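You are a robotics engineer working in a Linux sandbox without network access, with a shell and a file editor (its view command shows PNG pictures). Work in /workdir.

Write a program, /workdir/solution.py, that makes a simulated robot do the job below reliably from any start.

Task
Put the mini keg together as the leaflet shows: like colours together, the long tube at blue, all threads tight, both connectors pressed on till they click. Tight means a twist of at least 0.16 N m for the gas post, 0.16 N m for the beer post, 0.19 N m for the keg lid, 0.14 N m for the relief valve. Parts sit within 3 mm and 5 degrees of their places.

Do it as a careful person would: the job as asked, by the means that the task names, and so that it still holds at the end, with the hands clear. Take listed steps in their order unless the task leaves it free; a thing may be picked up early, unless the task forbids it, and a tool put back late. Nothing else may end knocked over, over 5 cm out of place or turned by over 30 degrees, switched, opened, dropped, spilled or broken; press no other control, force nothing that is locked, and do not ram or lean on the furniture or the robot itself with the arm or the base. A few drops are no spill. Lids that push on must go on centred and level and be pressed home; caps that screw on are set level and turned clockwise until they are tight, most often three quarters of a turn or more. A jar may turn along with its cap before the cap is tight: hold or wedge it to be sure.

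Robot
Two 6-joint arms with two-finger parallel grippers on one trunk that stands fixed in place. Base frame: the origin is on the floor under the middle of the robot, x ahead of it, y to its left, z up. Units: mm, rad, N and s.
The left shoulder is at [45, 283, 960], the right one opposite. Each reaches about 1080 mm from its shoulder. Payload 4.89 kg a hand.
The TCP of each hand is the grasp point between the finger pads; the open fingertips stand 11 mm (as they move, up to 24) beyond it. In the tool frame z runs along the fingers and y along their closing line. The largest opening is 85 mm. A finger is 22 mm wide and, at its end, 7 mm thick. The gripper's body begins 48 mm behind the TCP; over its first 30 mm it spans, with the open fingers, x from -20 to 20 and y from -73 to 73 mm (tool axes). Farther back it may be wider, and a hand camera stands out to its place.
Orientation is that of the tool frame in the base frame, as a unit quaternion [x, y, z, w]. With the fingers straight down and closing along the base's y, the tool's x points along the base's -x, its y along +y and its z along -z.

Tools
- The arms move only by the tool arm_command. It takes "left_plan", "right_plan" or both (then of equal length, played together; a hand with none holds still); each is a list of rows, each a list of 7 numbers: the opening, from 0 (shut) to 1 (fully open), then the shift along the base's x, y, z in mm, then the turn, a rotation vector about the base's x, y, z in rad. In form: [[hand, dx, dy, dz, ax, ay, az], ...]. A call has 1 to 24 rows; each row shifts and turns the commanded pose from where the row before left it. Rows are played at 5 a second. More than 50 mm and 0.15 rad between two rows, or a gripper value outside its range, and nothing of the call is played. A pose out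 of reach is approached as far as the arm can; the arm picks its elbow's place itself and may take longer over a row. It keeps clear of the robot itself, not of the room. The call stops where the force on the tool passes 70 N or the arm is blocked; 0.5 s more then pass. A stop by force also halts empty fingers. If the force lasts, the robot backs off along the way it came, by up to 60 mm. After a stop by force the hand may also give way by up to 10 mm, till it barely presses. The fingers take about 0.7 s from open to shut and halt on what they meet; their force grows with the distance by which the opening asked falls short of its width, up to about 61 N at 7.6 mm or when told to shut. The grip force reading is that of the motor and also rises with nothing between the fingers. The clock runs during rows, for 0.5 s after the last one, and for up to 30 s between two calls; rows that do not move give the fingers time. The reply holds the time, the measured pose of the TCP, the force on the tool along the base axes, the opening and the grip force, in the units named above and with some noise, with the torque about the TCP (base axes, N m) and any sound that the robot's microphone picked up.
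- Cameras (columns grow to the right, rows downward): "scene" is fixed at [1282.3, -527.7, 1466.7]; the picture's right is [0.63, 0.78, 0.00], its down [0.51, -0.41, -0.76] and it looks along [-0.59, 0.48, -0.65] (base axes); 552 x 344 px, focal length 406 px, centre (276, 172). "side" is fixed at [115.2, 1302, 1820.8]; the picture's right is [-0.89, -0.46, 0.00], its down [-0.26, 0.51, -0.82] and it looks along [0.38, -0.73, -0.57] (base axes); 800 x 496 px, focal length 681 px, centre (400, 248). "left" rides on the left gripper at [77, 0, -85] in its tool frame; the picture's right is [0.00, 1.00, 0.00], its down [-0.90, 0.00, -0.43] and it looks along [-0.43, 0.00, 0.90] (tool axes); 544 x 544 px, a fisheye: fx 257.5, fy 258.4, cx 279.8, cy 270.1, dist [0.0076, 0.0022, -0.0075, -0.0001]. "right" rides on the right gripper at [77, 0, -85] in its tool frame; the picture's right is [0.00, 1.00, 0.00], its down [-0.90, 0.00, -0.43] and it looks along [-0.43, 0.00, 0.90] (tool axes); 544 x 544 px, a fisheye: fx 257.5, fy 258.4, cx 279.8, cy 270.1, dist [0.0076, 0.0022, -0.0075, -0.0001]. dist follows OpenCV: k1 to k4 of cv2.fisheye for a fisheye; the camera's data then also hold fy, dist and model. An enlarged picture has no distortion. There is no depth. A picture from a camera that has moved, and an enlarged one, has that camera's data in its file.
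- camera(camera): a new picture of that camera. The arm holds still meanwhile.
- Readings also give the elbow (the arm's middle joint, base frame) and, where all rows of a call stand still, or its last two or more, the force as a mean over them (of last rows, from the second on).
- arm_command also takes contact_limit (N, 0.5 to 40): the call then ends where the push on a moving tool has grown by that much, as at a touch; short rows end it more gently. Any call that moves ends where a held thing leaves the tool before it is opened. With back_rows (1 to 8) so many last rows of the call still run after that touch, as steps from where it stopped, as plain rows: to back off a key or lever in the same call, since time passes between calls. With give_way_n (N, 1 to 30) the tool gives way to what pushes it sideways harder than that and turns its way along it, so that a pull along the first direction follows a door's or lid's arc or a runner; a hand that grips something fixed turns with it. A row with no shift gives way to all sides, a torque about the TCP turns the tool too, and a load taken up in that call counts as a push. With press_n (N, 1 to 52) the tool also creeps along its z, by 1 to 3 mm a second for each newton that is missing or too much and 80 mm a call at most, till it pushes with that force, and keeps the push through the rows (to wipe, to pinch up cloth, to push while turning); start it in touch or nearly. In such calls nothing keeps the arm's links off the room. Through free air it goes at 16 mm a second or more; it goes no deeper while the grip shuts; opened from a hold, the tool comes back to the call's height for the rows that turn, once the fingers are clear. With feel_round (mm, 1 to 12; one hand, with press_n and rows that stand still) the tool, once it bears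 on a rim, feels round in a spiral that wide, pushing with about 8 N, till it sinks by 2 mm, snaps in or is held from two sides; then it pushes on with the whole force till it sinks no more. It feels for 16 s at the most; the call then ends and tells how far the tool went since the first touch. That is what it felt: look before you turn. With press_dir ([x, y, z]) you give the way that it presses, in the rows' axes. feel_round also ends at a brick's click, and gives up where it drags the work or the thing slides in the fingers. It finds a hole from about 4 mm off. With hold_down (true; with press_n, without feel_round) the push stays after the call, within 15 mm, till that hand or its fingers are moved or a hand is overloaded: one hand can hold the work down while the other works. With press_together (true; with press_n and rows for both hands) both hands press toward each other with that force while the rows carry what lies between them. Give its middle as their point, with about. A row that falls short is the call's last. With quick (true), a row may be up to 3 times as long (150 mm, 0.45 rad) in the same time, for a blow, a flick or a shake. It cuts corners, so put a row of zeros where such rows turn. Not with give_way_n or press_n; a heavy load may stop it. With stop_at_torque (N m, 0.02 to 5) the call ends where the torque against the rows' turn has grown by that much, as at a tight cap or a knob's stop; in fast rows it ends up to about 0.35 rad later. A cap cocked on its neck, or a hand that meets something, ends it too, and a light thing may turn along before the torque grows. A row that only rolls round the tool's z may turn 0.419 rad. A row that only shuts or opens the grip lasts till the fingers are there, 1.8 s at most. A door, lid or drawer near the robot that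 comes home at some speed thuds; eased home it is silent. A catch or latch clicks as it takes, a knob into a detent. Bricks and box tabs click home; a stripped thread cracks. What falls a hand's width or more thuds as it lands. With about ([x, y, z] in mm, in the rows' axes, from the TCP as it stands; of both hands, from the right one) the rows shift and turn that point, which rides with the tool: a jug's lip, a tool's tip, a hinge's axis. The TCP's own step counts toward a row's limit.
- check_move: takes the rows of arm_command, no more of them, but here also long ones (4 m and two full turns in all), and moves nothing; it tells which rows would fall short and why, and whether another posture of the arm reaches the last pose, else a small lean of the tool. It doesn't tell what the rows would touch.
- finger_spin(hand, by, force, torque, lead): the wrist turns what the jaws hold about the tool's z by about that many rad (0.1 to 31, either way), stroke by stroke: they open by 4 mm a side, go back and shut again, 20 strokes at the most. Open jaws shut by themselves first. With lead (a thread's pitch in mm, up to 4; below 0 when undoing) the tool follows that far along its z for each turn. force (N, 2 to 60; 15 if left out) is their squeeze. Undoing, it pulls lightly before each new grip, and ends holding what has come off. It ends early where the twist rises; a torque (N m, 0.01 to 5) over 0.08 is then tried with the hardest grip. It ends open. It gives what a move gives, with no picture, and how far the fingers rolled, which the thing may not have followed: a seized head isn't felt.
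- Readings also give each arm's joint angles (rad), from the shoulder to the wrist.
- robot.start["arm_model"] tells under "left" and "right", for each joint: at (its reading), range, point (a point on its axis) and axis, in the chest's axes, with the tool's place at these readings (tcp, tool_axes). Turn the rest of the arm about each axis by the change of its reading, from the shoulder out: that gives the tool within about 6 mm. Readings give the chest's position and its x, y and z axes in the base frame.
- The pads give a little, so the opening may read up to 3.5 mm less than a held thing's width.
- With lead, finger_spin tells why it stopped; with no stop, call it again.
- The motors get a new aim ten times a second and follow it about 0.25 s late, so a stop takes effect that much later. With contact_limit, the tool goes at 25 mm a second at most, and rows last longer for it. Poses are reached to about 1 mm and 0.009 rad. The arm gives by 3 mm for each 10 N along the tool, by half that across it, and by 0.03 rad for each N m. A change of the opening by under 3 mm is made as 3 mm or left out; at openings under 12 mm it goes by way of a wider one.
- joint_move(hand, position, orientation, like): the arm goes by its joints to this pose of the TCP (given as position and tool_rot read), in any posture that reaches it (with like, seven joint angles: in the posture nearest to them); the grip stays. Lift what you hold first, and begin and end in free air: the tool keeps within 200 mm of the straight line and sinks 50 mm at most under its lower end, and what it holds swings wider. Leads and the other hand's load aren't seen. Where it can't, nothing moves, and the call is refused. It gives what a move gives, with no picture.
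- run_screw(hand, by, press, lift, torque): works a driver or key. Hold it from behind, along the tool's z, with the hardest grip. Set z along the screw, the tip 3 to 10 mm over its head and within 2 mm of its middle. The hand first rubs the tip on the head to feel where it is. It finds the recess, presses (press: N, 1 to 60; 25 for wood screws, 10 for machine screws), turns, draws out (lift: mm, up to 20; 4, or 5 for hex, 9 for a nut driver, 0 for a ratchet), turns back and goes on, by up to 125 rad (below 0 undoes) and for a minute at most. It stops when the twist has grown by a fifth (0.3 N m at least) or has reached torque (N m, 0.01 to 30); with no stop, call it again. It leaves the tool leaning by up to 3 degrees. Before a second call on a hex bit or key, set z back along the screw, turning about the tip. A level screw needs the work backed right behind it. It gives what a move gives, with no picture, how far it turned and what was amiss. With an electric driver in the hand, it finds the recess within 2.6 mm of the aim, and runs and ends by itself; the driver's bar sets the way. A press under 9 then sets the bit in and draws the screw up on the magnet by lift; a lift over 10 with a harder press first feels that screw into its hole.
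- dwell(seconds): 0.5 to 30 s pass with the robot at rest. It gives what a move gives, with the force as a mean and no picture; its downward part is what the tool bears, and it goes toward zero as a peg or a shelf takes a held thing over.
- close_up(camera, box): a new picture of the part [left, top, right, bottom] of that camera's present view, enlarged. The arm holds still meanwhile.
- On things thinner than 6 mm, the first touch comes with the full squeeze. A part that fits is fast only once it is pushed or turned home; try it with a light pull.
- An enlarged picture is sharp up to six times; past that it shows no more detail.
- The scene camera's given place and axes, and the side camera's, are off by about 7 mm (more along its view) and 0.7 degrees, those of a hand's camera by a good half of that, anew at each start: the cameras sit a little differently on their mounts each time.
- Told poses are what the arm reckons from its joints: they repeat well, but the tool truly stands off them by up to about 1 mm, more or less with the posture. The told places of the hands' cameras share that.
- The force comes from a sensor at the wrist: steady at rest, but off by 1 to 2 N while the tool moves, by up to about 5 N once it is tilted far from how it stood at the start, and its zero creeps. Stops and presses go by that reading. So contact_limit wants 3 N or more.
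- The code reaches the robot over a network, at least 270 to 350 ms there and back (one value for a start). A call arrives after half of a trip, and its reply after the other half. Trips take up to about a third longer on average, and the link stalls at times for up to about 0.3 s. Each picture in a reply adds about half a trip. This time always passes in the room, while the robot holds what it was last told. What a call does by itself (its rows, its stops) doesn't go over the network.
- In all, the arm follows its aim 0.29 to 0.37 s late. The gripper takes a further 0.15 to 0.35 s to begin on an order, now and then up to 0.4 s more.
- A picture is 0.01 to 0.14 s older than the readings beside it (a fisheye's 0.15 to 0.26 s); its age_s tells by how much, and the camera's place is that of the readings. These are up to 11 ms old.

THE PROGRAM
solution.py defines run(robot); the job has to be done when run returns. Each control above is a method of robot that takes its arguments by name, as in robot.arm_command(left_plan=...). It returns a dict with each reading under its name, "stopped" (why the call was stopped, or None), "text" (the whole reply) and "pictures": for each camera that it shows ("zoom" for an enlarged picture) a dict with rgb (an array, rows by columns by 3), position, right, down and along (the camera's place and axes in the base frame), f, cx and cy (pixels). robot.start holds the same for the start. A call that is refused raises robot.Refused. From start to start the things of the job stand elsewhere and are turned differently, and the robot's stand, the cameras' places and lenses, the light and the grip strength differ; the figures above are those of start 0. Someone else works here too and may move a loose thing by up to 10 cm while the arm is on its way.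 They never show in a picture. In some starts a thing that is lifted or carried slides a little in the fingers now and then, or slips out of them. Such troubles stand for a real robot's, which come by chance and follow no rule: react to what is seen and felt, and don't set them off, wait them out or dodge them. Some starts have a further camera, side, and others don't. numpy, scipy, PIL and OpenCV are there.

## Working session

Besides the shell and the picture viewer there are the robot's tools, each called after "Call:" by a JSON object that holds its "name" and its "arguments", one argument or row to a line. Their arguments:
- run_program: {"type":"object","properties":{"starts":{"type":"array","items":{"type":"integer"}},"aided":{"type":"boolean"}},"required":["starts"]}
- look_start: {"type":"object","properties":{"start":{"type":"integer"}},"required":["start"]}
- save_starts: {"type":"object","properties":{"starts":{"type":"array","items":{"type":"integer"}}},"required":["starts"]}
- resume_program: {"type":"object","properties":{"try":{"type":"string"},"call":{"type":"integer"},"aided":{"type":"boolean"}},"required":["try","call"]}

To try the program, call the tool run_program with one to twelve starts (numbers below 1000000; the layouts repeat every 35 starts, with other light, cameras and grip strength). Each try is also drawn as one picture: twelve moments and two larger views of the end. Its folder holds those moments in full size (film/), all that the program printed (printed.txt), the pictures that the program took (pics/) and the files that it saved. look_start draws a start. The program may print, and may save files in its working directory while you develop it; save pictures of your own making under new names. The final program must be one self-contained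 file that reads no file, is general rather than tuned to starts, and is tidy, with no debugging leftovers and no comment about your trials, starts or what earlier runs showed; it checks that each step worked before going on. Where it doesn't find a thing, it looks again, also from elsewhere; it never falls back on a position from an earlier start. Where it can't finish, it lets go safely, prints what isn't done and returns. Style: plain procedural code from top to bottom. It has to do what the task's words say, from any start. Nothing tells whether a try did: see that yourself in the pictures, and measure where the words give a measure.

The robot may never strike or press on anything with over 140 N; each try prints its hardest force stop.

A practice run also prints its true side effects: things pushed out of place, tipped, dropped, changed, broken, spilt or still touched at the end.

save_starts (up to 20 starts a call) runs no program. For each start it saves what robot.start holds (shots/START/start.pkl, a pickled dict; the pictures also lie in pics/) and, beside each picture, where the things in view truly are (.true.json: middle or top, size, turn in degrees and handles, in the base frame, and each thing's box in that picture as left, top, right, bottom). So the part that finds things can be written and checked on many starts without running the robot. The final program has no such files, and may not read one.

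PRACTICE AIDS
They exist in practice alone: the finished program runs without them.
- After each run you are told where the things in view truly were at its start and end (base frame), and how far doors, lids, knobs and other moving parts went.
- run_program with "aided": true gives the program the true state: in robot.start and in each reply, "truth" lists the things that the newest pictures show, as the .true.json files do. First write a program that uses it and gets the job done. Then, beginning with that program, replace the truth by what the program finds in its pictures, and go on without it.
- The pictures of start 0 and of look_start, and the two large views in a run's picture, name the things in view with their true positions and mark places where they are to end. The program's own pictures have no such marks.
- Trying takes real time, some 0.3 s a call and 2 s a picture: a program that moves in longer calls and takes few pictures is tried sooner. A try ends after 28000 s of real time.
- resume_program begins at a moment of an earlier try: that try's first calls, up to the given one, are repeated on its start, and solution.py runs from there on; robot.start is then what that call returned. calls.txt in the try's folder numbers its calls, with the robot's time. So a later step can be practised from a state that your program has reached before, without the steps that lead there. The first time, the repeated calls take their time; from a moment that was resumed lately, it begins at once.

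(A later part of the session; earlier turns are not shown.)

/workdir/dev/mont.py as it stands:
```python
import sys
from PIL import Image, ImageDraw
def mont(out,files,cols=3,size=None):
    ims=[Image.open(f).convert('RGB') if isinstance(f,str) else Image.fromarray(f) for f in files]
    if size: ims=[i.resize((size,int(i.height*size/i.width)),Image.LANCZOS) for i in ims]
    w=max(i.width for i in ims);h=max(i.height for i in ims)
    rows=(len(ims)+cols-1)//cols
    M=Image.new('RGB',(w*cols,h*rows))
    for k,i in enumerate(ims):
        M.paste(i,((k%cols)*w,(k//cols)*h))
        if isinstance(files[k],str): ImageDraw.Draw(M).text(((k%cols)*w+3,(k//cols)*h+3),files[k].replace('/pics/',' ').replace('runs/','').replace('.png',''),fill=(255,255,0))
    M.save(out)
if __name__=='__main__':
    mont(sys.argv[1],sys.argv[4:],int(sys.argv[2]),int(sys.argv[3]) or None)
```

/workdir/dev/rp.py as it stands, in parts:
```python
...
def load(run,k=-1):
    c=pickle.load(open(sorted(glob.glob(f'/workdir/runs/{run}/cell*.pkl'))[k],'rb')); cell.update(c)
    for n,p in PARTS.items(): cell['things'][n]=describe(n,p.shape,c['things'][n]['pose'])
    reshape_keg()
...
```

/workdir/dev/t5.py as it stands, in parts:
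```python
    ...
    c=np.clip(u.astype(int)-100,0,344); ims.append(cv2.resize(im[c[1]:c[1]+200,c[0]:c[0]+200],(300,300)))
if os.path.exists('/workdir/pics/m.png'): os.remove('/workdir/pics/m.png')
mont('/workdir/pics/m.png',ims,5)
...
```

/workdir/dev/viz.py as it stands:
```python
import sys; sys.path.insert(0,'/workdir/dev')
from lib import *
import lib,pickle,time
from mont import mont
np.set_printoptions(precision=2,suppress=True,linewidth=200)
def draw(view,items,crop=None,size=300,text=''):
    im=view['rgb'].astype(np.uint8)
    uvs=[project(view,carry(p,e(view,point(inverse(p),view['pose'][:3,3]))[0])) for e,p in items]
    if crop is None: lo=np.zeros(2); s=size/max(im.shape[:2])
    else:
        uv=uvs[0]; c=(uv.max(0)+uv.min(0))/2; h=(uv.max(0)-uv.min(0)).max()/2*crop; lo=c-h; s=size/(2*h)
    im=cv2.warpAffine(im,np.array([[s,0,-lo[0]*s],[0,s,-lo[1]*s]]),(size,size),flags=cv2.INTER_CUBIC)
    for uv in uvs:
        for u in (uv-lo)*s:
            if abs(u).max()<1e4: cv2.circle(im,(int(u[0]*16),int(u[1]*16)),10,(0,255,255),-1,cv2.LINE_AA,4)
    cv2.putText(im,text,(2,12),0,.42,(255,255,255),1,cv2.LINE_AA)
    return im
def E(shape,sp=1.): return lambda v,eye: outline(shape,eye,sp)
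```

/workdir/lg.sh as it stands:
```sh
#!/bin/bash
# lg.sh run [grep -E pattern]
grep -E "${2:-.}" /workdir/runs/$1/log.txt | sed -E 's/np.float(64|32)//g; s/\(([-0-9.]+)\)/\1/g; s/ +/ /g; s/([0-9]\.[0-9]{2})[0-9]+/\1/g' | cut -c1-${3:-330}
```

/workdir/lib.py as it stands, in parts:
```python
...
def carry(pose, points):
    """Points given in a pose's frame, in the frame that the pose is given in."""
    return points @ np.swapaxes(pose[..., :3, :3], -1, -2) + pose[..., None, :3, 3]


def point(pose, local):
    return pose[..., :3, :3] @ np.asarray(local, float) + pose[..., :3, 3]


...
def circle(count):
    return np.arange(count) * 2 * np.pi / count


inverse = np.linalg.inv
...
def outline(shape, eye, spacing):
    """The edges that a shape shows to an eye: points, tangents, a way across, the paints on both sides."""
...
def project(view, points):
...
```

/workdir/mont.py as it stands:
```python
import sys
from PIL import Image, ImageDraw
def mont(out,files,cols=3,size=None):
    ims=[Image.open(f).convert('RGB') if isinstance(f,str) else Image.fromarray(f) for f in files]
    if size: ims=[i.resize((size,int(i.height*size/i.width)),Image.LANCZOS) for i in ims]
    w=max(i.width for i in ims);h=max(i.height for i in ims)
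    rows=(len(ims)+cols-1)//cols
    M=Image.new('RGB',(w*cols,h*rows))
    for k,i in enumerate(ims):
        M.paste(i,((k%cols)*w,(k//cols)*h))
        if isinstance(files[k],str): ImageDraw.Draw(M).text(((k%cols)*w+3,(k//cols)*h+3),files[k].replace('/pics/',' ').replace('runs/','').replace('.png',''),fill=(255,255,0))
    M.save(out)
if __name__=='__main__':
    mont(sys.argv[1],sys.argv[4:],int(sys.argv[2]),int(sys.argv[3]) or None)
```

Call:
{"name": "run_program", "arguments": {
  "starts": [100,101,102,103,104,105,106,107,108,109,110,111]
}}

```text
start 100: the program ran to its end; ended at 3470 s after 1620 calls; force stops 0; side effects: none; picture: runs/036_start100/film.png
truly, at the start (base frame, mm): mini keg middle [808.0, 72.0, 817.0], turned -7.0 degrees; short dip tube middle [909.0, 423.0, 770.0], turned -169.0 degrees; poppet middle [786.0, 374.0, 754.0], turned 14.0 degrees; long dip tube middle [880.0, -300.0, 819.0], turned -88.0 degrees; poppet middle [653.0, -165.0, 745.0], turned -176.0 degrees; gas post middle [689.0, 294.0, 762.0], turned 8.0 degrees; gas connector middle [688.0, 438.0, 757.0], turned 140.0 degrees; beer post middle [881.0, -354.0, 757.0], turned -87.0 degrees; beer connector middle [643.0, -289.0, 754.0], turned -122.0 degrees; keg lid middle [860.0, 253.0, 761.0], turned -100.0 degrees; relief valve middle [922.0, -363.0, 753.0], turned -11.0 degrees; beer fitting board middle [788.0, -263.0, 762.0], turned -88.0 degrees; gas fitting board middle [814.0, 349.0, 753.0], turned -92.0 degrees
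truly, at the end (base frame, mm): mini keg middle [791.0, 88.0, 817.0], turned -8.0 degrees; short dip tube middle [740.0, 59.0, 875.0], turned 150.0 degrees; poppet middle [741.0, 59.0, 906.0], turned -11.0 degrees; long dip tube middle [831.0, 45.0, 826.0], turned -143.0 degrees; poppet middle [831.0, 45.0, 906.0], turned 77.0 degrees; gas post middle [740.0, 59.0, 904.0], turned 93.0 degrees; gas connector middle [741.0, 69.0, 925.0], turned -8.0 degrees; beer post middle [831.0, 46.0, 904.0], turned -80.0 degrees; beer connector middle [832.0, 55.0, 925.0], turned -8.0 degrees; keg lid middle [795.0, 116.0, 896.0], turned -43.0 degrees; relief valve middle [795.0, 116.0, 914.0], turned -30.0 degrees; kitchen scale tare button middle [365.0, -664.0, 839.0], slid to -0.0 (shut 0.0, open 2.0); kitchen scale middle [420.0, -750.0, 829.0], turned 180.0 degrees; sponge middle [660.0, -690.0, 836.0], turned 0.0 degrees
truly, parts that move: kitchen scale tare button slides from 0 (shut) to 2 (open) mm: -0 at the start, -0 to -0 on the way, -0 at the end; pizza box lid turns from 90 (shut) to 0 (open) degrees: 0 at the start, 0 to 0 on the way, 0 at the end; pizza box right lid wing turns from 90 (shut) to 0 (open) degrees: 0 at the start, 0 to 0 on the way, 0 at the end; pizza box left lid wing turns from 90 (shut) to 0 (open) degrees: 0 at the start, 0 to 0 on the way, 0 at the end; pizza box left side turns from 90 (shut) to 0 (open) degrees: 0 at the start, 0 to 0 on the way, 0 at the end

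start 101: the program ran to its end; ended at 1740 s after 669 calls; force stops 0; side effects: none; picture: runs/036_start101/film.png
truly, at the start (base frame, mm): mini keg middle [644.0, -515.0, 817.0], turned -37.0 degrees; short dip tube middle [910.0, -303.0, 770.0], turned 179.0 degrees; poppet middle [823.0, -283.0, 754.0], turned 65.0 degrees; long dip tube middle [439.0, -776.0, 819.0], turned -137.0 degrees; poppet middle [417.0, -525.0, 755.0], turned -150.0 degrees; gas post middle [887.0, -256.0, 762.0], turned 107.0 degrees; gas connector middle [784.0, -92.0, 753.0], turned 140.0 degrees; beer post middle [507.0, -799.0, 753.0], turned -2.0 degrees; beer connector middle [280.0, -621.0, 758.0], turned 103.0 degrees; keg lid middle [950.0, -220.0, 764.0], turned -52.0 degrees; relief valve middle [370.0, -567.0, 762.0], turned -45.0 degrees; beer fitting board middle [407.0, -683.0, 762.0], turned -137.0 degrees
truly, at the end (base frame, mm): mini keg middle [645.0, -516.0, 817.0], turned -37.0 degrees; short dip tube middle [587.0, -517.0, 875.0], turned -57.0 degrees; poppet middle [588.0, -517.0, 906.0], turned -170.0 degrees; long dip tube middle [660.0, -573.0, 826.0], turned 97.0 degrees; poppet middle [661.0, -573.0, 906.0], turned -167.0 degrees; gas post middle [587.0, -517.0, 904.0], turned 23.0 degrees; gas connector middle [593.0, -509.0, 925.0], turned -37.0 degrees; beer post middle [660.0, -573.0, 904.0], turned 0.0 degrees; beer connector middle [666.0, -565.0, 925.0], turned -37.0 degrees; keg lid middle [662.0, -494.0, 896.0], turned 60.0 degrees; relief valve middle [662.0, -494.0, 914.0], turned -29.0 degrees; beer fitting board middle [407.0, -683.0, 762.0], turned -137.0 degrees
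truly, parts that move: pizza box left back ear turns from 90 (shut) to 0 (open) degrees: 0 at the start, 0 to 0 on the way, 0 at the end; pizza box left lid wing turns from 90 (shut) to 0 (open) degrees: 0 at the start, 0 to 0 on the way, 0 at the end; pizza box left side turns from 90 (shut) to 0 (open) degrees: 0 at the start, 0 to 0 on the way, 0 at the end; pizza box left front ear turns from 90 (shut) to 0 (open) degrees: -0 at the start, -0 to -0 on the way, -0 at the end

start 102: the program ran to its end; ended at 1928 s after 719 calls; force stops 0; side effects: none; picture: runs/036_start102/film.png
truly, at the start (base frame, mm): mini keg middle [843.0, -5.0, 817.0], turned 105.0 degrees; short dip tube middle [972.0, 305.0, 761.0], turned -173.0 degrees; poppet middle [846.0, 343.0, 754.0], turned 107.0 degrees; long dip tube middle [929.0, -329.0, 819.0], turned -80.0 degrees; poppet middle [852.0, -276.0, 754.0], turned 129.0 degrees; gas post middle [728.0, 155.0, 753.0], turned 60.0 degrees; gas connector middle [691.0, 225.0, 760.0], turned -91.0 degrees; beer post middle [952.0, -172.0, 753.0], turned 107.0 degrees; beer connector middle [707.0, -326.0, 759.0], turned 168.0 degrees; keg lid middle [924.0, 202.0, 761.0], turned -167.0 degrees; relief valve middle [870.0, -371.0, 762.0], turned -27.0 degrees; beer fitting board middle [833.0, -305.0, 762.0], turned -80.0 degrees
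truly, at the end (base frame, mm): mini keg middle [827.0, -11.0, 817.0], turned 104.0 degrees; short dip tube middle [873.0, -46.0, 875.0], turned 81.0 degrees; poppet middle [873.0, -46.0, 906.0], turned 123.0 degrees; long dip tube middle [850.0, 43.0, 826.0], turned 13.0 degrees; poppet middle [851.0, 43.0, 906.0], turned 47.0 degrees; gas post middle [873.0, -47.0, 904.0], turned 67.0 degrees; gas connector middle [864.0, -50.0, 925.0], turned 108.0 degrees; beer post middle [850.0, 43.0, 904.0], turned 91.0 degrees; beer connector middle [840.0, 40.0, 925.0], turned 103.0 degrees; keg lid middle [799.0, -18.0, 896.0], turned 123.0 degrees; relief valve middle [799.0, -18.0, 914.0], turned -13.0 degrees; kitchen scale tare button middle [415.0, -714.0, 839.0], slid to -0.0 (shut 0.0, open 2.0)
truly, parts that move: kitchen scale tare button slides from 0 (shut) to 2 (open) mm: -0 at the start, -0 to -0 on the way, -0 at the end

start 103: the program ran to its end; ended at 1720 s after 643 calls; force stops 0; side effects: none; picture: runs/036_start103/film.png
truly, at the start (base frame, mm): mini keg middle [726.0, -75.0, 817.0], turned -102.0 degrees; short dip tube middle [894.0, 204.0, 761.0], turned -169.0 degrees; poppet middle [695.0, 261.0, 754.0], turned 156.0 degrees; long dip tube middle [886.0, -350.0, 819.0], turned -95.0 degrees; poppet middle [699.0, -310.0, 754.0], turned 85.0 degrees; gas post middle [889.0, 292.0, 762.0], turned -175.0 degrees; gas connector middle [697.0, 350.0, 760.0], turned 100.0 degrees; beer post middle [826.0, -382.0, 763.0], turned -35.0 degrees; beer connector middle [670.0, -400.0, 751.0], turned -68.0 degrees; keg lid middle [802.0, 294.0, 764.0], turned 131.0 degrees; relief valve middle [919.0, -366.0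, 762.0], turned -26.0 degrees; sponge middle [660.0, -740.0, 836.0], turned 0.0 degrees; beer fitting board middle [800.0, -302.0, 762.0], turned -95.0 degrees; kitchen scale tare button middle [365.0, -714.0, 839.0], slid to -0.0 (shut 0.0, open 2.0)
truly, at the end (base frame, mm): mini keg middle [727.0, -75.0, 817.0], turned -103.0 degrees; short dip tube middle [702.0, -23.0, 875.0], turned 38.0 degrees; poppet middle [702.0, -23.0, 906.0], turned 172.0 degrees; long dip tube middle [682.0, -112.0, 826.0], turned -50.0 degrees; poppet middle [682.0, -112.0, 906.0], turned 19.0 degrees; gas post middle [702.0, -22.0, 903.0], turned 63.0 degrees; gas connector middle [712.0, -25.0, 925.0], turned -103.0 degrees; beer post middle [682.0, -112.0, 903.0], turned -102.0 degrees; beer connector middle [691.0, -114.0, 925.0], turned -102.0 degrees; keg lid middle [754.0, -81.0, 896.0], turned 113.0 degrees; relief valve middle [754.0, -81.0, 914.0], turned 3.0 degrees; kitchen scale tare button middle [365.0, -714.0, 839.0], slid to -0.0 (shut 0.0, open 2.0)
truly, parts that move: kitchen scale tare button slides from 0 (shut) to 2 (open) mm: -0 at the start, -0 to -0 on the way, -0 at the end

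start 104: the program ran to its end; ended at 1751 s after 639 calls; force stops 0; side effects: none; picture: runs/036_start104/film.png
truly, at the start (base frame, mm): mini keg middle [788.0, -110.0, 817.0], turned 66.0 degrees; short dip tube middle [831.0, 301.0, 770.0], turned -100.0 degrees; poppet middle [927.0, 264.0, 745.0], turned 160.0 degrees; long dip tube middle [866.0, -407.0, 819.0], turned -89.0 degrees; poppet middle [915.0, -400.0, 755.0], turned -131.0 degrees; gas post middle [855.0, 243.0, 762.0], turned -129.0 degrees; gas connector middle [642.0, 286.0, 755.0], turned 124.0 degrees; beer post middle [861.0, -468.0, 753.0], turned -96.0 degrees; beer connector middle [705.0, -291.0, 759.0], turned 175.0 degrees; keg lid middle [679.0, 197.0, 764.0], turned 39.0 degrees; relief valve middle [791.0, -297.0, 762.0], turned -44.0 degrees; beer fitting board middle [775.0, -369.0, 762.0], turned -89.0 degrees; gas fitting board middle [780.0, 230.0, 753.0], turned -90.0 degrees
truly, at the end (base frame, mm): mini keg middle [788.0, -110.0, 817.0], turned 66.0 degrees; short dip tube middle [802.0, -167.0, 875.0], turned 63.0 degrees; poppet middle [802.0, -168.0, 906.0], turned 131.0 degrees; long dip tube middle [839.0, -83.0, 826.0], turned -74.0 degrees; poppet middle [839.0, -83.0, 906.0], turned -105.0 degrees; gas post middle [802.0, -167.0, 904.0], turned 123.0 degrees; gas connector middle [793.0, -163.0, 925.0], turned 65.0 degrees; beer post middle [839.0, -83.0, 904.0], turned -144.0 degrees; beer connector middle [831.0, -79.0, 925.0], turned 65.0 degrees; keg lid middle [762.0, -99.0, 896.0], turned 141.0 degrees; relief valve middle [762.0, -99.0, 914.0], turned -133.0 degrees; kitchen scale tare button middle [365.0, -764.0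, 839.0], slid to -0.0 (shut 0.0, open 2.0)
truly, parts that move: kitchen scale tare button slides from 0 (shut) to 2 (open) mm: -0 at the start, -0 to -0 on the way, -0 at the end

start 105: the program ran to its end; ended at 1914 s after 691 calls; force stops 0; side effects: none; picture: runs/036_start105/film.png
truly, at the start (base frame, mm): mini keg middle [779.0, 29.0, 817.0], turned 40.0 degrees; short dip tube middle [917.0, 303.0, 770.0], turned 114.0 degrees; poppet middle [632.0, 366.0, 745.0], turned -21.0 degrees; long dip tube middle [867.0, -308.0, 819.0], turned -91.0 degrees; poppet middle [821.0, -223.0, 754.0], turned 96.0 degrees; gas post middle [945.0, 352.0, 753.0], turned -22.0 degrees; gas connector middle [667.0, 299.0, 759.0], turned -128.0 degrees; beer post middle [650.0, -161.0, 753.0], turned 114.0 degrees; beer connector middle [666.0, -358.0, 756.0], turned -118.0 degrees; keg lid middle [779.0, 240.0, 764.0], turned -52.0 degrees; relief valve middle [957.0, -271.0, 753.0], turned -53.0 degrees; beer fitting board middle [778.0, -266.0, 762.0], turned -91.0 degrees; gas fitting board middle [793.0, 295.0, 753.0], turned -86.0 degrees; sponge middle [660.0, -690.0, 836.0], turned 0.0 degrees
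truly, at the end (base frame, mm): mini keg middle [768.0, 46.0, 817.0], turned 33.0 degrees; short dip tube middle [748.0, -9.0, 875.0], turned -147.0 degrees; poppet middle [748.0, -9.0, 906.0], turned -51.0 degrees; long dip tube middle [827.0, 40.0, 826.0], turned -63.0 degrees; poppet middle [827.0, 40.0, 906.0], turned 47.0 degrees; gas post middle [749.0, -10.0, 904.0], turned -47.0 degrees; gas connector middle [743.0, -1.0, 925.0], turned 33.0 degrees; beer post middle [826.0, 40.0, 903.0], turned -174.0 degrees; beer connector middle [821.0, 48.0, 925.0], turned 33.0 degrees; keg lid middle [753.0, 69.0, 896.0], turned -54.0 degrees; relief valve middle [753.0, 69.0, 914.0], turned 82.0 degrees; kitchen scale tare button middle [365.0, -664.0, 839.0], slid to -0.0 (shut 0.0, open 2.0); kitchen scale middle [420.0, -750.0, 829.0], turned 180.0 degrees; sponge middle [660.0, -690.0, 836.0], turned 0.0 degrees
truly, parts that move: kitchen scale tare button slides from 0 (shut) to 2 (open) mm: -0 at the start, -0 to -0 on the way, -0 at the end

start 106: the program ran to its end; ended at 1633 s after 615 calls; force stops 0; side effects: none; picture: runs/036_start106/film.png
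truly, at the start (base frame, mm): mini keg middle [776.0, 6.0, 817.0], turned 78.0 degrees; short dip tube middle [920.0, 316.0, 761.0], turned 98.0 degrees; poppet middle [699.0, 418.0, 755.0], turned -10.0 degrees; long dip tube middle [909.0, -322.0, 819.0], turned -88.0 degrees; poppet middle [833.0, -230.0, 754.0], turned 67.0 degrees; gas post middle [842.0, 305.0, 763.0], turned -142.0 degrees; gas connector middle [659.0, 239.0, 758.0], turned -113.0 degrees; beer post middle [757.0, -167.0, 753.0], turned 67.0 degrees; beer connector middle [797.0, -346.0, 760.0], turned 65.0 degrees; keg lid middle [716.0, 370.0, 764.0], turned 89.0 degrees; relief valve middle [773.0, -281.0, 762.0], turned 43.0 degrees
truly, at the end (base frame, mm): mini keg middle [777.0, 6.0, 817.0], turned 78.0 degrees; short dip tube middle [802.0, -46.0, 875.0], turned -143.0 degrees; poppet middle [801.0, -46.0, 906.0], turned -23.0 degrees; long dip tube middle [821.0, 43.0, 826.0], turned 3.0 degrees; poppet middle [821.0, 43.0, 906.0], turned 141.0 degrees; gas post middle [802.0, -46.0, 904.0], turned 80.0 degrees; gas connector middle [792.0, -44.0, 925.0], turned 77.0 degrees; beer post middle [822.0, 43.0, 904.0], turned 81.0 degrees; beer connector middle [812.0, 46.0, 925.0], turned 78.0 degrees; keg lid middle [749.0, 12.0, 896.0], turned 71.0 degrees; relief valve middle [749.0, 12.0, 914.0], turned -39.0 degrees; kitchen scale tare button middle [365.0, -664.0, 839.0], slid to -0.0 (shut 0.0, open 2.0); kitchen scale middle [420.0, -750.0, 829.0], turned 180.0 degrees; sponge middle [660.0, -690.0, 836.0], turned 0.0 degrees
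truly, parts that move: kitchen scale tare button slides from 0 (shut) to 2 (open) mm: -0 at the start, -0 to -0 on the way, -0 at the end

start 107: the program ran to its end; ended at 2081 s after 765 calls; force stops 0; side effects: none; picture: runs/036_start107/film.png
truly, at the start (base frame, mm): mini keg middle [792.0, 50.0, 817.0], turned -171.0 degrees; short dip tube middle [801.0, 215.0, 745.0], turned 127.0 degrees; poppet middle [658.0, 330.0, 754.0], turned -8.0 degrees; long dip tube middle [878.0, -322.0, 819.0], turned -88.0 degrees; poppet middle [902.0, -349.0, 754.0], turned -78.0 degrees; gas post middle [845.0, 447.0, 753.0], turned 92.0 degrees; gas connector middle [705.0, 280.0, 760.0], turned 20.0 degrees; beer post middle [810.0, -281.0, 762.0], turned -30.0 degrees; beer connector middle [667.0, -204.0, 756.0], turned 55.0 degrees; keg lid middle [899.0, 288.0, 764.0], turned -133.0 degrees; relief valve middle [644.0, -330.0, 753.0], turned 113.0 degrees; gas fitting board middle [771.0, 331.0, 753.0], turned -92.0 degrees; beer fitting board middle [786.0, -285.0, 762.0], turned -88.0 degrees
truly, at the end (base frame, mm): mini keg middle [786.0, 18.0, 817.0], turned 175.0 degrees; short dip tube middle [835.0, 50.0, 875.0], turned -95.0 degrees; poppet middle [835.0, 50.0, 906.0], turned 132.0 degrees; long dip tube middle [744.0, 58.0, 826.0], turned -107.0 degrees; poppet middle [744.0, 58.0, 906.0], turned -161.0 degrees; gas post middle [835.0, 50.0, 904.0], turned -117.0 degrees; gas connector middle [834.0, 40.0, 925.0], turned 175.0 degrees; beer post middle [743.0, 58.0, 904.0], turned 97.0 degrees; beer connector middle [743.0, 48.0, 925.0], turned 175.0 degrees; keg lid middle [784.0, -10.0, 896.0], turned -153.0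 degrees; relief valve middle [784.0, -10.0, 914.0], turned 121.0 degrees; kitchen scale tare button middle [365.0, -664.0, 839.0], slid to -0.0 (shut 0.0, open 2.0); kitchen scale middle [420.0, -750.0, 829.0], turned 180.0 degrees; sponge middle [660.0, -690.0, 836.0], turned 0.0 degrees
truly, parts that move: kitchen scale tare button slides from 0 (shut) to 2 (open) mm: -0 at the start, -0 to -0 on the way, -0 at the end

start 108: the program ran to its end; ended at 1662 s after 619 calls; force stops 0; side effects: none; picture: runs/036_start108/film.png
truly, at the start (base frame, mm): mini keg middle [744.0, 16.0, 817.0], turned 146.0 degrees; short dip tube middle [841.0, 327.0, 770.0], turned -70.0 degrees; poppet middle [922.0, 248.0, 755.0], turned 51.0 degrees; long dip tube middle [864.0, -343.0, 819.0], turned -107.0 degrees; poppet middle [746.0, -192.0, 754.0], turned 93.0 degrees; gas post middle [924.0, 298.0, 753.0], turned -17.0 degrees; gas connector middle [665.0, 299.0, 760.0], turned -177.0 degrees; beer post middle [929.0, -330.0, 753.0], turned -21.0 degrees; beer connector middle [661.0, -230.0, 757.0], turned 105.0 degrees; keg lid middle [685.0, 372.0, 764.0], turned 66.0 degrees; relief valve middle [755.0, -351.0, 762.0], turned -124.0 degrees; beer fitting board middle [790.0, -279.0, 762.0], turned -107.0 degrees; sponge middle [660.0, -690.0, 836.0], turned 0.0 degrees; kitchen scale tare button middle [365.0, -664.0, 839.0], slid to -0.0 (shut 0.0, open 2.0)
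truly, at the end (base frame, mm): mini keg middle [744.0, 17.0, 817.0], turned 144.0 degrees; short dip tube middle [803.0, 19.0, 875.0], turned -126.0 degrees; poppet middle [802.0, 20.0, 906.0], turned 48.0 degrees; long dip tube middle [728.0, 73.0, 826.0], turned 123.0 degrees; poppet middle [728.0, 74.0, 906.0], turned 179.0 degrees; gas post middle [803.0, 19.0, 904.0], turned 52.0 degrees; gas connector middle [797.0, 11.0, 925.0], turned 144.0 degrees; beer post middle [728.0, 73.0, 904.0], turned -78.0 degrees; beer connector middle [722.0, 65.0, 925.0], turned 144.0 degrees; keg lid middle [728.0, -6.0, 896.0], turned 26.0 degrees; relief valve middle [728.0, -6.0, 914.0], turned -101.0 degrees; kitchen scale tare button middle [365.0, -664.0, 839.0], slid to -0.0 (shut 0.0, open 2.0); kitchen scale middle [420.0, -750.0, 829.0], turned 180.0 degrees; sponge middle [660.0, -690.0, 836.0], turned 0.0 degrees
truly, parts that move: kitchen scale tare button slides from 0 (shut) to 2 (open) mm: -0 at the start, -0 to -0 on the way, -0 at the end; pizza box left side turns from 90 (shut) to 0 (open) degrees: 0 at the start, 0 to 0 on the way, 0 at the end

start 109: the program ran to its end; ended at 1744 s after 645 calls; force stops 0; side effects: none; picture: runs/036_start109/film.png
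truly, at the start (base frame, mm): mini keg middle [761.0, 35.0, 817.0], turned -138.0 degrees; short dip tube middle [825.0, 423.0, 761.0], turned -57.0 degrees; poppet middle [815.0, 353.0, 754.0], turned -83.0 degrees; long dip tube middle [887.0, -318.0, 819.0], turned -90.0 degrees; poppet middle [908.0, -348.0, 754.0], turned -155.0 degrees; gas post middle [869.0, 416.0, 753.0], turned 97.0 degrees; gas connector middle [722.0, 356.0, 759.0], turned 59.0 degrees; beer post middle [755.0, -173.0, 753.0], turned 71.0 degrees; beer connector middle [687.0, -197.0, 758.0], turned 56.0 degrees; keg lid middle [728.0, 270.0, 764.0], turned -36.0 degrees; relief valve middle [637.0, -350.0, 753.0], turned -65.0 degrees; beer fitting board middle [797.0, -278.0, 762.0], turned -90.0 degrees; gas fitting board middle [786.0, 299.0, 753.0], turned -77.0 degrees; sponge middle [660.0, -690.0, 836.0], turned 0.0 degrees
truly, at the end (base frame, mm): mini keg middle [763.0, 28.0, 817.0], turned -138.0 degrees; short dip tube middle [773.0, 86.0, 875.0], turned 133.0 degrees; poppet middle [773.0, 86.0, 906.0], turned -13.0 degrees; long dip tube middle [705.0, 24.0, 826.0], turned -68.0 degrees; gas post middle [773.0, 86.0, 904.0], turned 88.0 degrees; gas connector middle [779.0, 79.0, 925.0], turned -138.0 degrees; beer post middle [705.0, 24.0, 904.0], turned 7.0 degrees; beer connector middle [712.0, 17.0, 925.0], turned -137.0 degrees; keg lid middle [782.0, 8.0, 896.0], turned -49.0 degrees; relief valve middle [782.0, 8.0, 914.0], turned -43.0 degrees; kitchen scale tare button middle [365.0, -664.0, 839.0], slid to -0.0 (shut 0.0, open 2.0); kitchen scale middle [420.0, -750.0, 829.0], turned 180.0 degrees; sponge middle [660.0, -690.0, 836.0], turned 0.0 degrees
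truly, parts that move: kitchen scale tare button slides from 0 (shut) to 2 (open) mm: -0 at the start, -0 to -0 on the way, -0 at the end; pizza box left lid wing turns from 90 (shut) to 0 (open) degrees: 0 at the start, 0 to 0 on the way, 0 at the end; pizza box left back ear turns from 90 (shut) to 0 (open) degrees: 0 at the start, 0 to 0 on the way, 0 at the end; pizza box left side turns from 90 (shut) to 0 (open) degrees: 0 at the start, 0 to 0 on the way, 0 at the end

start 110: the program ran to its end; ended at 1686 s after 683 calls; force stops 0; side effects: none; picture: runs/036_start110/film.png
truly, at the start (base frame, mm): mini keg middle [805.0, 85.0, 817.0], turned -136.0 degrees; short dip tube middle [894.0, 369.0, 770.0], turned 43.0 degrees; poppet middle [864.0, 414.0, 754.0], turned -158.0 degrees; long dip tube middle [862.0, -318.0, 819.0], turned -90.0 degrees; poppet middle [805.0, -179.0, 755.0], turned 85.0 degrees; gas post middle [727.0, 267.0, 762.0], turned -148.0 degrees; gas connector middle [772.0, 440.0, 751.0], turned 109.0 degrees; beer post middle [745.0, -169.0, 753.0], turned 127.0 degrees; beer connector middle [739.0, -316.0, 760.0], turned -122.0 degrees; keg lid middle [644.0, 313.0, 762.0], turned -81.0 degrees; relief valve middle [677.0, -242.0, 762.0], turned 105.0 degrees; gas fitting board middle [781.0, 330.0, 753.0], turned -86.0 degrees; beer fitting board middle [772.0, -279.0, 762.0], turned -90.0 degrees
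truly, at the end (base frame, mm): mini keg middle [806.0, 85.0, 817.0], turned -136.0 degrees; short dip tube middle [815.0, 142.0, 875.0], turned -91.0 degrees; poppet middle [815.0, 142.0, 906.0], turned 21.0 degrees; long dip tube middle [748.0, 79.0, 826.0], turned -64.0 degrees; poppet middle [748.0, 79.0, 906.0], turned 101.0 degrees; gas post middle [815.0, 142.0, 904.0], turned 49.0 degrees; gas connector middle [822.0, 135.0, 925.0], turned -137.0 degrees; beer post middle [748.0, 79.0, 904.0], turned 127.0 degrees; beer connector middle [755.0, 72.0, 925.0], turned -138.0 degrees; keg lid middle [825.0, 64.0, 896.0], turned -100.0 degrees; relief valve middle [825.0, 64.0, 914.0], turned -5.0 degrees; kitchen scale tare button middle [365.0, -664.0, 839.0], slid to -0.0 (shut 0.0, open 2.0); kitchen scale middle [420.0, -750.0, 829.0], turned 180.0 degrees; sponge middle [660.0, -690.0, 836.0], turned 0.0 degrees
truly, parts that move: kitchen scale tare button slides from 0 (shut) to 2 (open) mm: -0 at the start, -0 to -0 on the way, -0 at the end

start 111: the program ran to its end; ended at 1570 s after 595 calls; force stops 0; side effects: none; picture: runs/036_start111/film.png
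truly, at the start (base frame, mm): mini keg middle [812.0, -16.0, 817.0], turned -1.0 degrees; short dip tube middle [825.0, 248.0, 761.0], turned 17.0 degrees; poppet middle [638.0, 377.0, 755.0], turned -22.0 degrees; long dip tube middle [869.0, -322.0, 819.0], turned -82.0 degrees; poppet middle [706.0, -177.0, 755.0], turned -30.0 degrees; gas post middle [761.0, 332.0, 763.0], turned -13.0 degrees; gas connector middle [699.0, 332.0, 760.0], turned -89.0 degrees; beer post middle [829.0, -344.0, 763.0], turned 45.0 degrees; beer connector middle [727.0, -350.0, 760.0], turned -164.0 degrees; keg lid middle [840.0, 305.0, 764.0], turned 110.0 degrees; relief valve middle [672.0, -271.0, 762.0], turned 173.0 degrees; gas fitting board middle [816.0, 369.0, 753.0], turned -74.0 degrees
truly, at the end (base frame, mm): mini keg middle [793.0, -27.0, 817.0], turned -1.0 degrees; short dip tube middle [747.0, -62.0, 875.0], turned -27.0 degrees; long dip tube middle [838.0, -64.0, 826.0], turned -67.0 degrees; poppet middle [839.0, -64.0, 906.0], turned -62.0 degrees; gas post middle [746.0, -62.0, 903.0], turned -145.0 degrees; gas connector middle [746.0, -52.0, 925.0], turned -1.0 degrees; beer post middle [838.0, -63.0, 904.0], turned -140.0 degrees; beer connector middle [838.0, -54.0, 925.0], turned -2.0 degrees; keg lid middle [793.0, 1.0, 896.0], turned 83.0 degrees; relief valve middle [793.0, 1.0, 914.0], turned 88.0 degrees; kitchen scale tare button middle [365.0, -664.0, 839.0], slid to -0.0 (shut 0.0, open 2.0); kitchen scale middle [420.0, -750.0, 829.0], turned 180.0 degrees; sponge middle [660.0, -690.0, 836.0], turned 0.0 degrees
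truly, parts that move: kitchen scale tare button slides from 0 (shut) to 2 (open) mm: -0 at the start, -0 to -0 on the way, -0 at the end
```

```bash
cd /workdir; cat sm.sh; ./sm.sh 036 | cut -c1-260
```

```text
#!/bin/bash
for d in $(ls -d /workdir/runs/$1_start* | sort -V); do echo "== ${d##*start}: $(grep -E "DONE|FAILED|DROPPED|SLIPPED|NOT SEEN|ASKEW|KEG LOST|Stopped|Trace|Error|twist|False$" $d/log.txt | grep -v pressed | sed -E 's/DONE (.)[a-z]* ?(.{0,3}).*/+\1\2/; s/ *twist [a-z ]+/t/; s/ *plan .*False/stage/' | tr '\n' ';' | tr -s ' ' | cut -c1-420)"; done
== 100:  SET FAILED; SET FAILED; SET FAILED; SET FAILED; SET FAILED; SET FAILED; SET FAILED; SET FAILED; SET FAILED; SET FAILED; SET FAILED; SET FAILED; SET FAILED; SET FAILED; SET FAILED; SET FAILED; SET FAILED; SET FAILED;+stub;+ltub;+gpop;+bpop; SET FAILED;
== 101: +stub;+ltub;stage;+gpop;+bpop; SET FAILED; DROPPED;t0.28 12;+gpos;t0.3 34;+bpos;t0.53 18;+l;t0.25 11;+v; TAKE FAILED; DROPPED;+gcon;stage; SET FAILED; SET FAILED; DROPPED;+bcon;
== 102:  SLIPPED;+stub;+ltub;stage;stage;+gpop;+bpop;stage;t0.29 17;+gpos;t0.28 19;+bpos;t0.33 13;+l;t0.28 21;+v;+gcon;+bcon;
== 103: +stub;+ltub;stage;+gpop;+bpop;t0.28 23;+gpos;t0.28 29;+bpos;t0.33 14;+l;t0.26 7;+v;+gcon;+bcon;
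== 104: +stub;+ltub;stage;+gpop;+bpop;stage;t0.28 10;+gpos;t0.29 22;+bpos;t0.33 16;+l; TAKE FAILED;t0.24 13;+v;+gcon;+bcon;
== 105: +stub;+ltub;stage;stage;+gpop;+bpop;t0.29 8;+gpos;t0.41 7;+bpos;t0.34 14;+l;stage; SET FAILED; SET FAILED; DROPPED;stage;t0.31 15;+v;+gcon;+bcon;
== 106:  SET FAILED;+stub;+ltub;stage;+gpop;+bpop;t0.29 22;+gpos;t0.28 12;+bpos;t0.33 9;+l; TAKE FAILED;t0.24 5;+v;+gcon;+bcon;
== 107: +stub;+ltub;stage;+gpop;+bpop; TAKE FAILED; DROPPED; TAKE FAILED; DROPPED;t0.28 14;+gpos;t0.28 12;+bpos;t0.33 12;+l; TAKE FAILED; SET FAILED; SET FAILED;t0.26 19;+v;+gcon;+bcon;
== 108: +stub;+ltub;stage;+gpop;+bpop; TAKE FAILED; DROPPED;t0.28 14;+gpos;t0.29 13;+bpos;t0.33 13;+l;t0.32 26;+v;+gcon;+bcon;
== 109: +stub;+ltub;stage;+gpop;+bpop; TAKE FAILED; DROPPED; SET FAILED;t0.3 10;+gpos;t0.28 29;+bpos;t0.35 10;+l;t0.3 21;+v;+gcon;+bcon;
== 110:  SET FAILED; SET FAILED;+stub;+ltub;+gpop;+bpop;t0.3 17;+gpos;t0.29 15;+bpos;t0.33 10;+l;t0.24 13;+v;+gcon;+bcon;
== 111: +stub;+ltub;+gpop;+bpop;t0.68 17;+gpos;t0.28 10;+bpos;t0.35 15;+l;t0.24 8;+v;+gcon;+bcon;
```

```bash
cd /workdir; grep -E "^[a-z]|DONE" runs/036_start100/log.txt | tr '\n' ';' | cut -c1-1500; echo; grep calibrated runs/036_start100/log.txt; ./lg.sh 036_start100 '.' 130 | sed -n 14,62p
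```

```text
short tube 134 330.5;long tube 165 394.8;long tube 279 616.3;long tube 387 803.5;long tube 491 986.6;long tube 594 1169.7;long tube 703 1360.8;long tube 807 1545.2;long tube 920 1741.0;long tube 1028 1928.5;long tube 1134 2114.4;DONE short tube;DONE long tube;gas poppet 1167 2190.2;beer poppet 1196 2245.6;DONE gas poppet;DONE beer poppet;gas post 1234 2327.2;beer post 1269 2405.3;beer post 1292 2470.5;DONE gas post;DONE beer post;lid 1387 2813.4;DONE lid;valve 1445 3000.6;DONE valve;gas connector 1514 3213.3;DONE gas connector;beer connector 1558 3312.8;DONE beer connector;

  calibrated left 0.49
  calibrated right 0.37
 inspect gas poppet [0.23, 0.0] 0.39 [784.88 372.63 754.28] 0.5
 inspect beer poppet [0.07, 0.05, 0.03] 0.13 [578.4 111.88 754.5 ] -0.1
 inspect beer poppet [0.19, 0.05, 0.01] 0.31 [ 652.5 -164.86 745.3 ] 0.6
 move keg [-20. 15. 0.] 1.48 left
 keg 0.32 [0.06 0.84 0.09]
 inspect keg [0.34, 0.13, 0.08] 0.34 [788.27 87.6 879.59] 1.9
short tube 134 330.5
 inspect short tube [0.3, 0.02, 0.02] 0.43 [908.52 421.72 769.77] 0.3
 plan left 55 7.7 2.3 True
 still there short tube 0.4 1.0 [ 0.73 -0.59 -0.3 ]
 gripped short tube 7.6 [-0.6, 1.3, -2.8] [ 0.07 -0.4 -0.14]
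 tip [0. 0.] 0.38 0.2
 in hand short tube 0.51 0.51 [-0.32 0.86 -0.24] [-0.48 -0.4 -0.69] -0.5
 setting 2.9 55.38
 tip [0. 0.] 0.36 0.15
 in hand short tube 0.44 0.45 [0.13 1.09 0.17] [-0.62 0.08 -0.9 ] 0.1
 keg 0.28 [ 0.18 -1.56 -0.21]
 lowered short tube False 1.0 [-0.02 0.49 1.56] 0.2
 on seat short tube 0.31 [-0.09 0.33 0.26] 0.37 [ 0.33 -0.06 -26.1 ] 0.5 -30.3
long tube 165 394.8
 inspect long tube [0.15, 0.01, 0.01] 0.25 [ 878.95 -300.99 861.56] 1.6
 plan right 55 7.7 0.6 True
 still there long tube 0.35 1.0 [ 1.22 0.22 -1.16]
 gripped long tube 7.6 [6.8, 3.3, -1.9] [-0.33 -0.43 0.03]
 tip [-12.5 0.4] 0.13 0.1
 in hand long tube 0.4 0.45 [-1.4 -0.12 -1.58] [-0.01 -0.69 -0.01] 1.7
 setting 1.6 55.95
 tip [4. 0.4] 0.05 0.04
 in hand long tube 0.38 0.38 [-1.2 0.21 -1.59] [ 0.02 -0.86 0.03] -1.8
 keg 0.27 [ 2.06 1.24 -0.06]
 lowered long tube True -93.0 [-0.12 0.15 14.39] 0.3
 lowered long tube True -93.0 [ 1.48 -0.47 14.46] 0.3
 lowered long tube True -93.0 [-0.72 0.73 14.56] 0.3
 lowered long tube True -93.0 [-0.02 -1.07 14.66] 0.3
 lowered long tube True -93.0 [ 1.28 0.63 14.76] 0.3
 lowered long tube True -93.0 [-1.36 0.46 14.61] 0.3
 lowered long tube True -93.0 [ 0.98 -1.37 14.46] 0.3
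 lowered long tube True -93.0 [-0.06 1.16 14.71] 0.3
 lowered long tube True -93.0 [-0.66 -1.24 14.41] 0.3
 lowered long tube True -93.0 [-0.22 0.13 14.66] 0.3
 SET FAILED
 setting 1.6 56.81
 tip [11.5 0. ] 0.06 0.05
 in hand long tube 0.39 0.39 [-1.79 0.35 -2.5 ] [ 0.03 -1.33 0.05] -3.8
 keg 0.37 [-1.08 -0.42 -0.02]
 lowered long tube True -93.0 [-0.01 -0.11 14.47] 0.1
 lowered long tube True -93.0 [ 2.04 0.42 14.62] 0.3
 lowered long tube True -93.0 [-1.55 0.91 14.52] 0.3
 lowered long tube True -93.0 [ 0.65 -1.29 14.52] 0.3
```

```bash
cd /workdir && awk '/^long tube 165/,/DONE long/' runs/036_start100/log.txt | grep -v "lowered.*True" | sed -E 's/np.float64//g; s/ +/ /g; s/long tube/LT/' | grep -E "^LT|plan|tip|keg|lowered|FAILED" | tr '\n' ';' | sed 's/;LT/\nLT/g' | cut -c1-330; for s in 106 110; do echo == $s; awk '/^short tube/,/DONE long/' runs/036_start$s/log.txt | grep -v "lowered.*True" | sed -E 's/np.float64//g; s/ +/ /g' | grep -E "^[ls]|plan|tip|keg|lowered|FAILED|in hand" | tr '\n' ';' | cut -c1-1500; echo; done; cat kept.py | head -20
```

```text
LT 165 394.8; plan right 55 7.7 0.6 True; tip [-12.5 0.4] 0.13 0.1; tip [4. 0.4] 0.05 0.04; keg 0.27 [ 2.06 1.24 -0.06]; SET FAILED; tip [11.5 0. ] 0.06 0.05; keg 0.37 [-1.08 -0.42 -0.02]; SET FAILED
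LT 279 616.3; plan right 62 7.7 0.6 True; tip [ 5. -0.8] 0.15 0.11; tip [ 6. -0.4] 0.05 0.02; keg 0.25 [ 0.93 0.88 -0.01]; SET FAILED; tip [ 5.5 -0.8] 0.07 0.03; keg 0.25 [ 0.27 -0.57 -0.02]; SET FAILED
LT 387 803.5; plan right 62 7.7 0.9 True; tip [20.5 -0.8] 0.05 0.05; tip [26.5 0. ] 0.02 0.02; keg 0.26 [-0.11 0.44 -0.02]; SET FAILED; tip [5.5 0.8] 0.05 0.02; keg 0.26 [ 0.08 -0.35 -0.03]; SET FAILED
LT 491 986.6; plan right 62 7.7 0.9 True; tip [0. 0.] 0.08 0.06; tip [0. 0.] 0.1 0.02; keg 0.25 [-0.48 0.02 -0.02]; SET FAILED; tip [24. 0.] 0.04 0.03; keg 0.26 [ 0.13 0.11 -0.01]; SET FAILED
LT 594 1169.7; plan right 62 7.7 0.9 True; tip [14.5 0.8] 0.03 0.02; tip [26.5 0. ] 0.03 0.03; keg 0.27 [ 0.15 -0.12 -0.02]; SET FAILED; tip [0. 0.] 0.1 0.05; keg 0.25 [-0.03 0.2 0. ]; SET FAILED
LT 703 1360.8; plan right 62 7.7 0.9 True; tip [27.5 0. ] 0.05 0.04; tip [5. 0.8] 0.1 0.02; keg 0.26 [-0.25 -0.16 -0.02]; SET FAILED; tip [4.5 0.8] 0.07 0.04; keg 0.26 [ 0.2 0.38 -0.03]; SET FAILED
LT 807 1545.2; plan right 62 7.7 0.9 True; tip [-3. 0.] 0.11 0.06; tip [22.5 0. ] 0.05 0.03; keg 0.28 [-0.12 -0.32 -0.02]; SET FAILED; tip [-0.5 0. ] 0.08 0.05; keg 0.25 [-0.2 -0.05 -0.01]; SET FAILED
LT 920 1741.0; plan right 62 7.7 0.9 True; tip [26. -0.4] 0.07 0.06; tip [8. 0.8] 0.11 0.09; keg 0.25 [ 0.37 0.24 -0.01]; SET FAILED; tip [26.5 0. ] 0.02 0.01; keg 0.25 [ 0.01 0.15 -0.01]; SET FAILED
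LT 1028 1928.5; plan right 62 7.7 0.9 True; tip [25. -0.8] 0.09 0.07; tip [26. 0.] 0.05 0.05; keg 0.26 [ 0.06 -0.09 -0.01]; SET FAILED; tip [25. 0.] 0.05 0.03; keg 0.27 [-0.28 -0.14 -0.01]; SET FAILED
LT 1134 2114.4; plan right 62 7.7 0.9 True; tip [3. 0.8] 0.14 0.06; tip [3. 0.4] 0.16 0.04; keg 0.26 [-0.07 -0.01 -0.01]; lowered LT False -95.5 [ 0.27 0.38 -95.86] 0.0;
== 106
short tube 79 182.2; plan left 55 7.7 2.3 True; tip [0. 0.] 0.32 0.16; in hand short tube 0.5 0.49 [0.1 0.28 0.12] [-0.49 -0.02 -0.7 ] -0.1; tip [0. 0.] 0.4 0.12; in hand short tube 0.51 0.51 [-0.13 0.21 0. ] [-0.39 -0.03 -0.55] -0.1; keg 0.4 [ 0.44 0.04 -0.09]; lowered short tube False 1.0 [-0.11 0.23 0.77] 0.2;long tube 110 243.7; plan right 62 7.7 0.6 True; tip [-3. -0.4] 0.34 0.33; in hand long tube 0.49 0.49 [-0.31 -0.05 -0.35] [-0.04 -0.16 -0.07] -0.1; tip [0. 0.] 0.25 0.07; in hand long tube 0.48 0.48 [0.14 0.38 0.4 ] [-0.05 0.19 -0.1 ] 0.2; keg 0.15 [ 0.57 0.49 -0. ]; inspect keg [(0.3), (0.09), (0.06)] 0.31 [776.42 5.92 880.09] 2.2; SET FAILED; tip [0. 0.] 0.25 0.06; in hand long tube 0.48 0.48 [-0.04 0.31 0.03] [-0.05 -0.01 -0.1 ] -0.0; keg 0.17 [ 0.29 -0.18 -0.01]; lowered long tube False -94.0 [ -0.24 -0.09 -93.08] 0.1;

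== 110
short tube 80 194.6; plan left 30 7.7 2.0 True; tip [3. 0.] 0.2 0.18; in hand short tube 0.21 0.21 [0.01 0.05 0.04] [ 0.35 -0. 0.2 ] -0.0; tip [-3.5 0. ] 0.18 0.12; in hand short tube 0.26 0.26 [-2.95 -0.03 -1.82] [ 0. -4.66 0. ] 0.0; tip [0. 0.] 0.0 -0.04; in hand short tube 0.24 0.24 [-0.04 0. -0.01] [0. 0. 0.] 0.0; keg 0.37 [-0.52 -0.03 0.08]; SET FAILED; tip [0. 0.] 0.0 -0.04; in hand short tube 0.23 0.23 [ 0.19 -0.02 0.15] [-0.14 -0. -0.09] -0.0; keg 0.37 [-0.01 -0.26 0.06]; SET FAILED;short tube 190 369.6; plan left 80 7.7 0.7 True; tip [0. 0.] 0.39 0.08; in hand short tube 0.44 0.44 [0.61 0.65 0.49] [-0.07 -0.02 -0.41] -0.1; tip [0. 0.] 0.38 0.11; in hand short tube 0.46 0.46 [0.3 0.17 0.39] [-0.02 0.32 -0.12] 0.3; keg 0.33 [ 0.38 -0.33 0.1 ]; lowered short tube False 1.0 [-0.41 -0.03 0.83] 0.1;long tube 220 426.0; plan right 62 7.7 0.6 True; tip [0. 0.4] 0.22 0.13; in hand long tube 0.48 0.48 [-0.28 -0.17 -1.45] [ 0.01 -1.09 0.02] -1.0; tip [1. 0.] 0.17 0.1; in hand long tube 0.49 0.5 [ 1.16 -0. 2.19] [-0.04 1.03 -0.07] 1.1; keg 0.29 [0.94 1.8 0.02]; lowered long tube False -94.0 [ -0.34 -0.71 -92.86] 0.3;

import sys; sys.path.insert(0,'/workdir/dev')
from viz import *
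import glob,os
# usage: kept.py size cols run:pattern[:from:to] ...
if os.path.exists('pics/m.png'): os.remove('pics/m.png')
ims=[]
for a in sys.argv[3:]:
    r,pat,*rng=a.split(':'); L=[]
    for f in sorted(glob.glob(f'runs/{r}/keep*.pkl')):
        v=pickle.load(open(f,'rb'))
        if any(p in v['tag'] for p in pat.split(',')): L.append((f,v))
    if rng: L=L[int(rng[0]):int(rng[1]) if len(rng)>1 else None]
    for f,v in L: ims.append(draw(v,[(E(v['shape'],2),v['fit'])],None,int(sys.argv[1]),f"{r[9:]} {f[-7:-4]} {v['tag']}"))
mont('pics/m.png',ims,int(sys.argv[2]))
```

```bash
cd /workdir; cat > dev/u1.py <<'EOF'
from viz import *
import glob,os
ims=[]
L=[(f,v) for f in sorted(glob.glob('/workdir/runs/036_start100/keep*.pkl')) for v in [pickle.load(open(f,'rb'))] if v['tag']=='grip long tube']
print(len(L),L[0][1].keys())
for i,(f,v) in enumerate(L[:10]+L[-3:]):
    if i in (0,1): ims.append(draw(v,[(E(v['shape'],2),v['fit'])],None,330,f[-7:-4]))
    u=project(v,v['fit'][:3,3]); h=70; lo=u-h; s=330/(2*h)
    im=cv2.warpAffine(v['rgb'],np.array([[s,0,-lo[0]*s],[0,s,-lo[1]*s]]),(330,330),flags=cv2.INTER_CUBIC)
    for q in (project(v,carry(v['fit'],outline(v['shape'],point(inverse(v['fit']),v['pose'][:3,3]),2)[0]))-lo)*s: cv2.circle(im,(int(q[0]),int(q[1])),1,(0,255,255),-1)
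    cv2.putText(im,f[-7:-4]+' %d,%d'%tuple(u),(2,12),0,.45,(255,255,255)); ims.append(im)
os.remove('/workdir/pics/m.png'); mont('/workdir/pics/m.png',ims,5)
EOF
cd dev; python3 u1.py
```

```text
48 dict_keys(['rgb', 'cast', 'pose', 'dist', 'focal', 'centre', 'free', 'hand', 'tool', 'opening', 'beside fingers', 'known', 'tag', 'shape', 'fit'])
```

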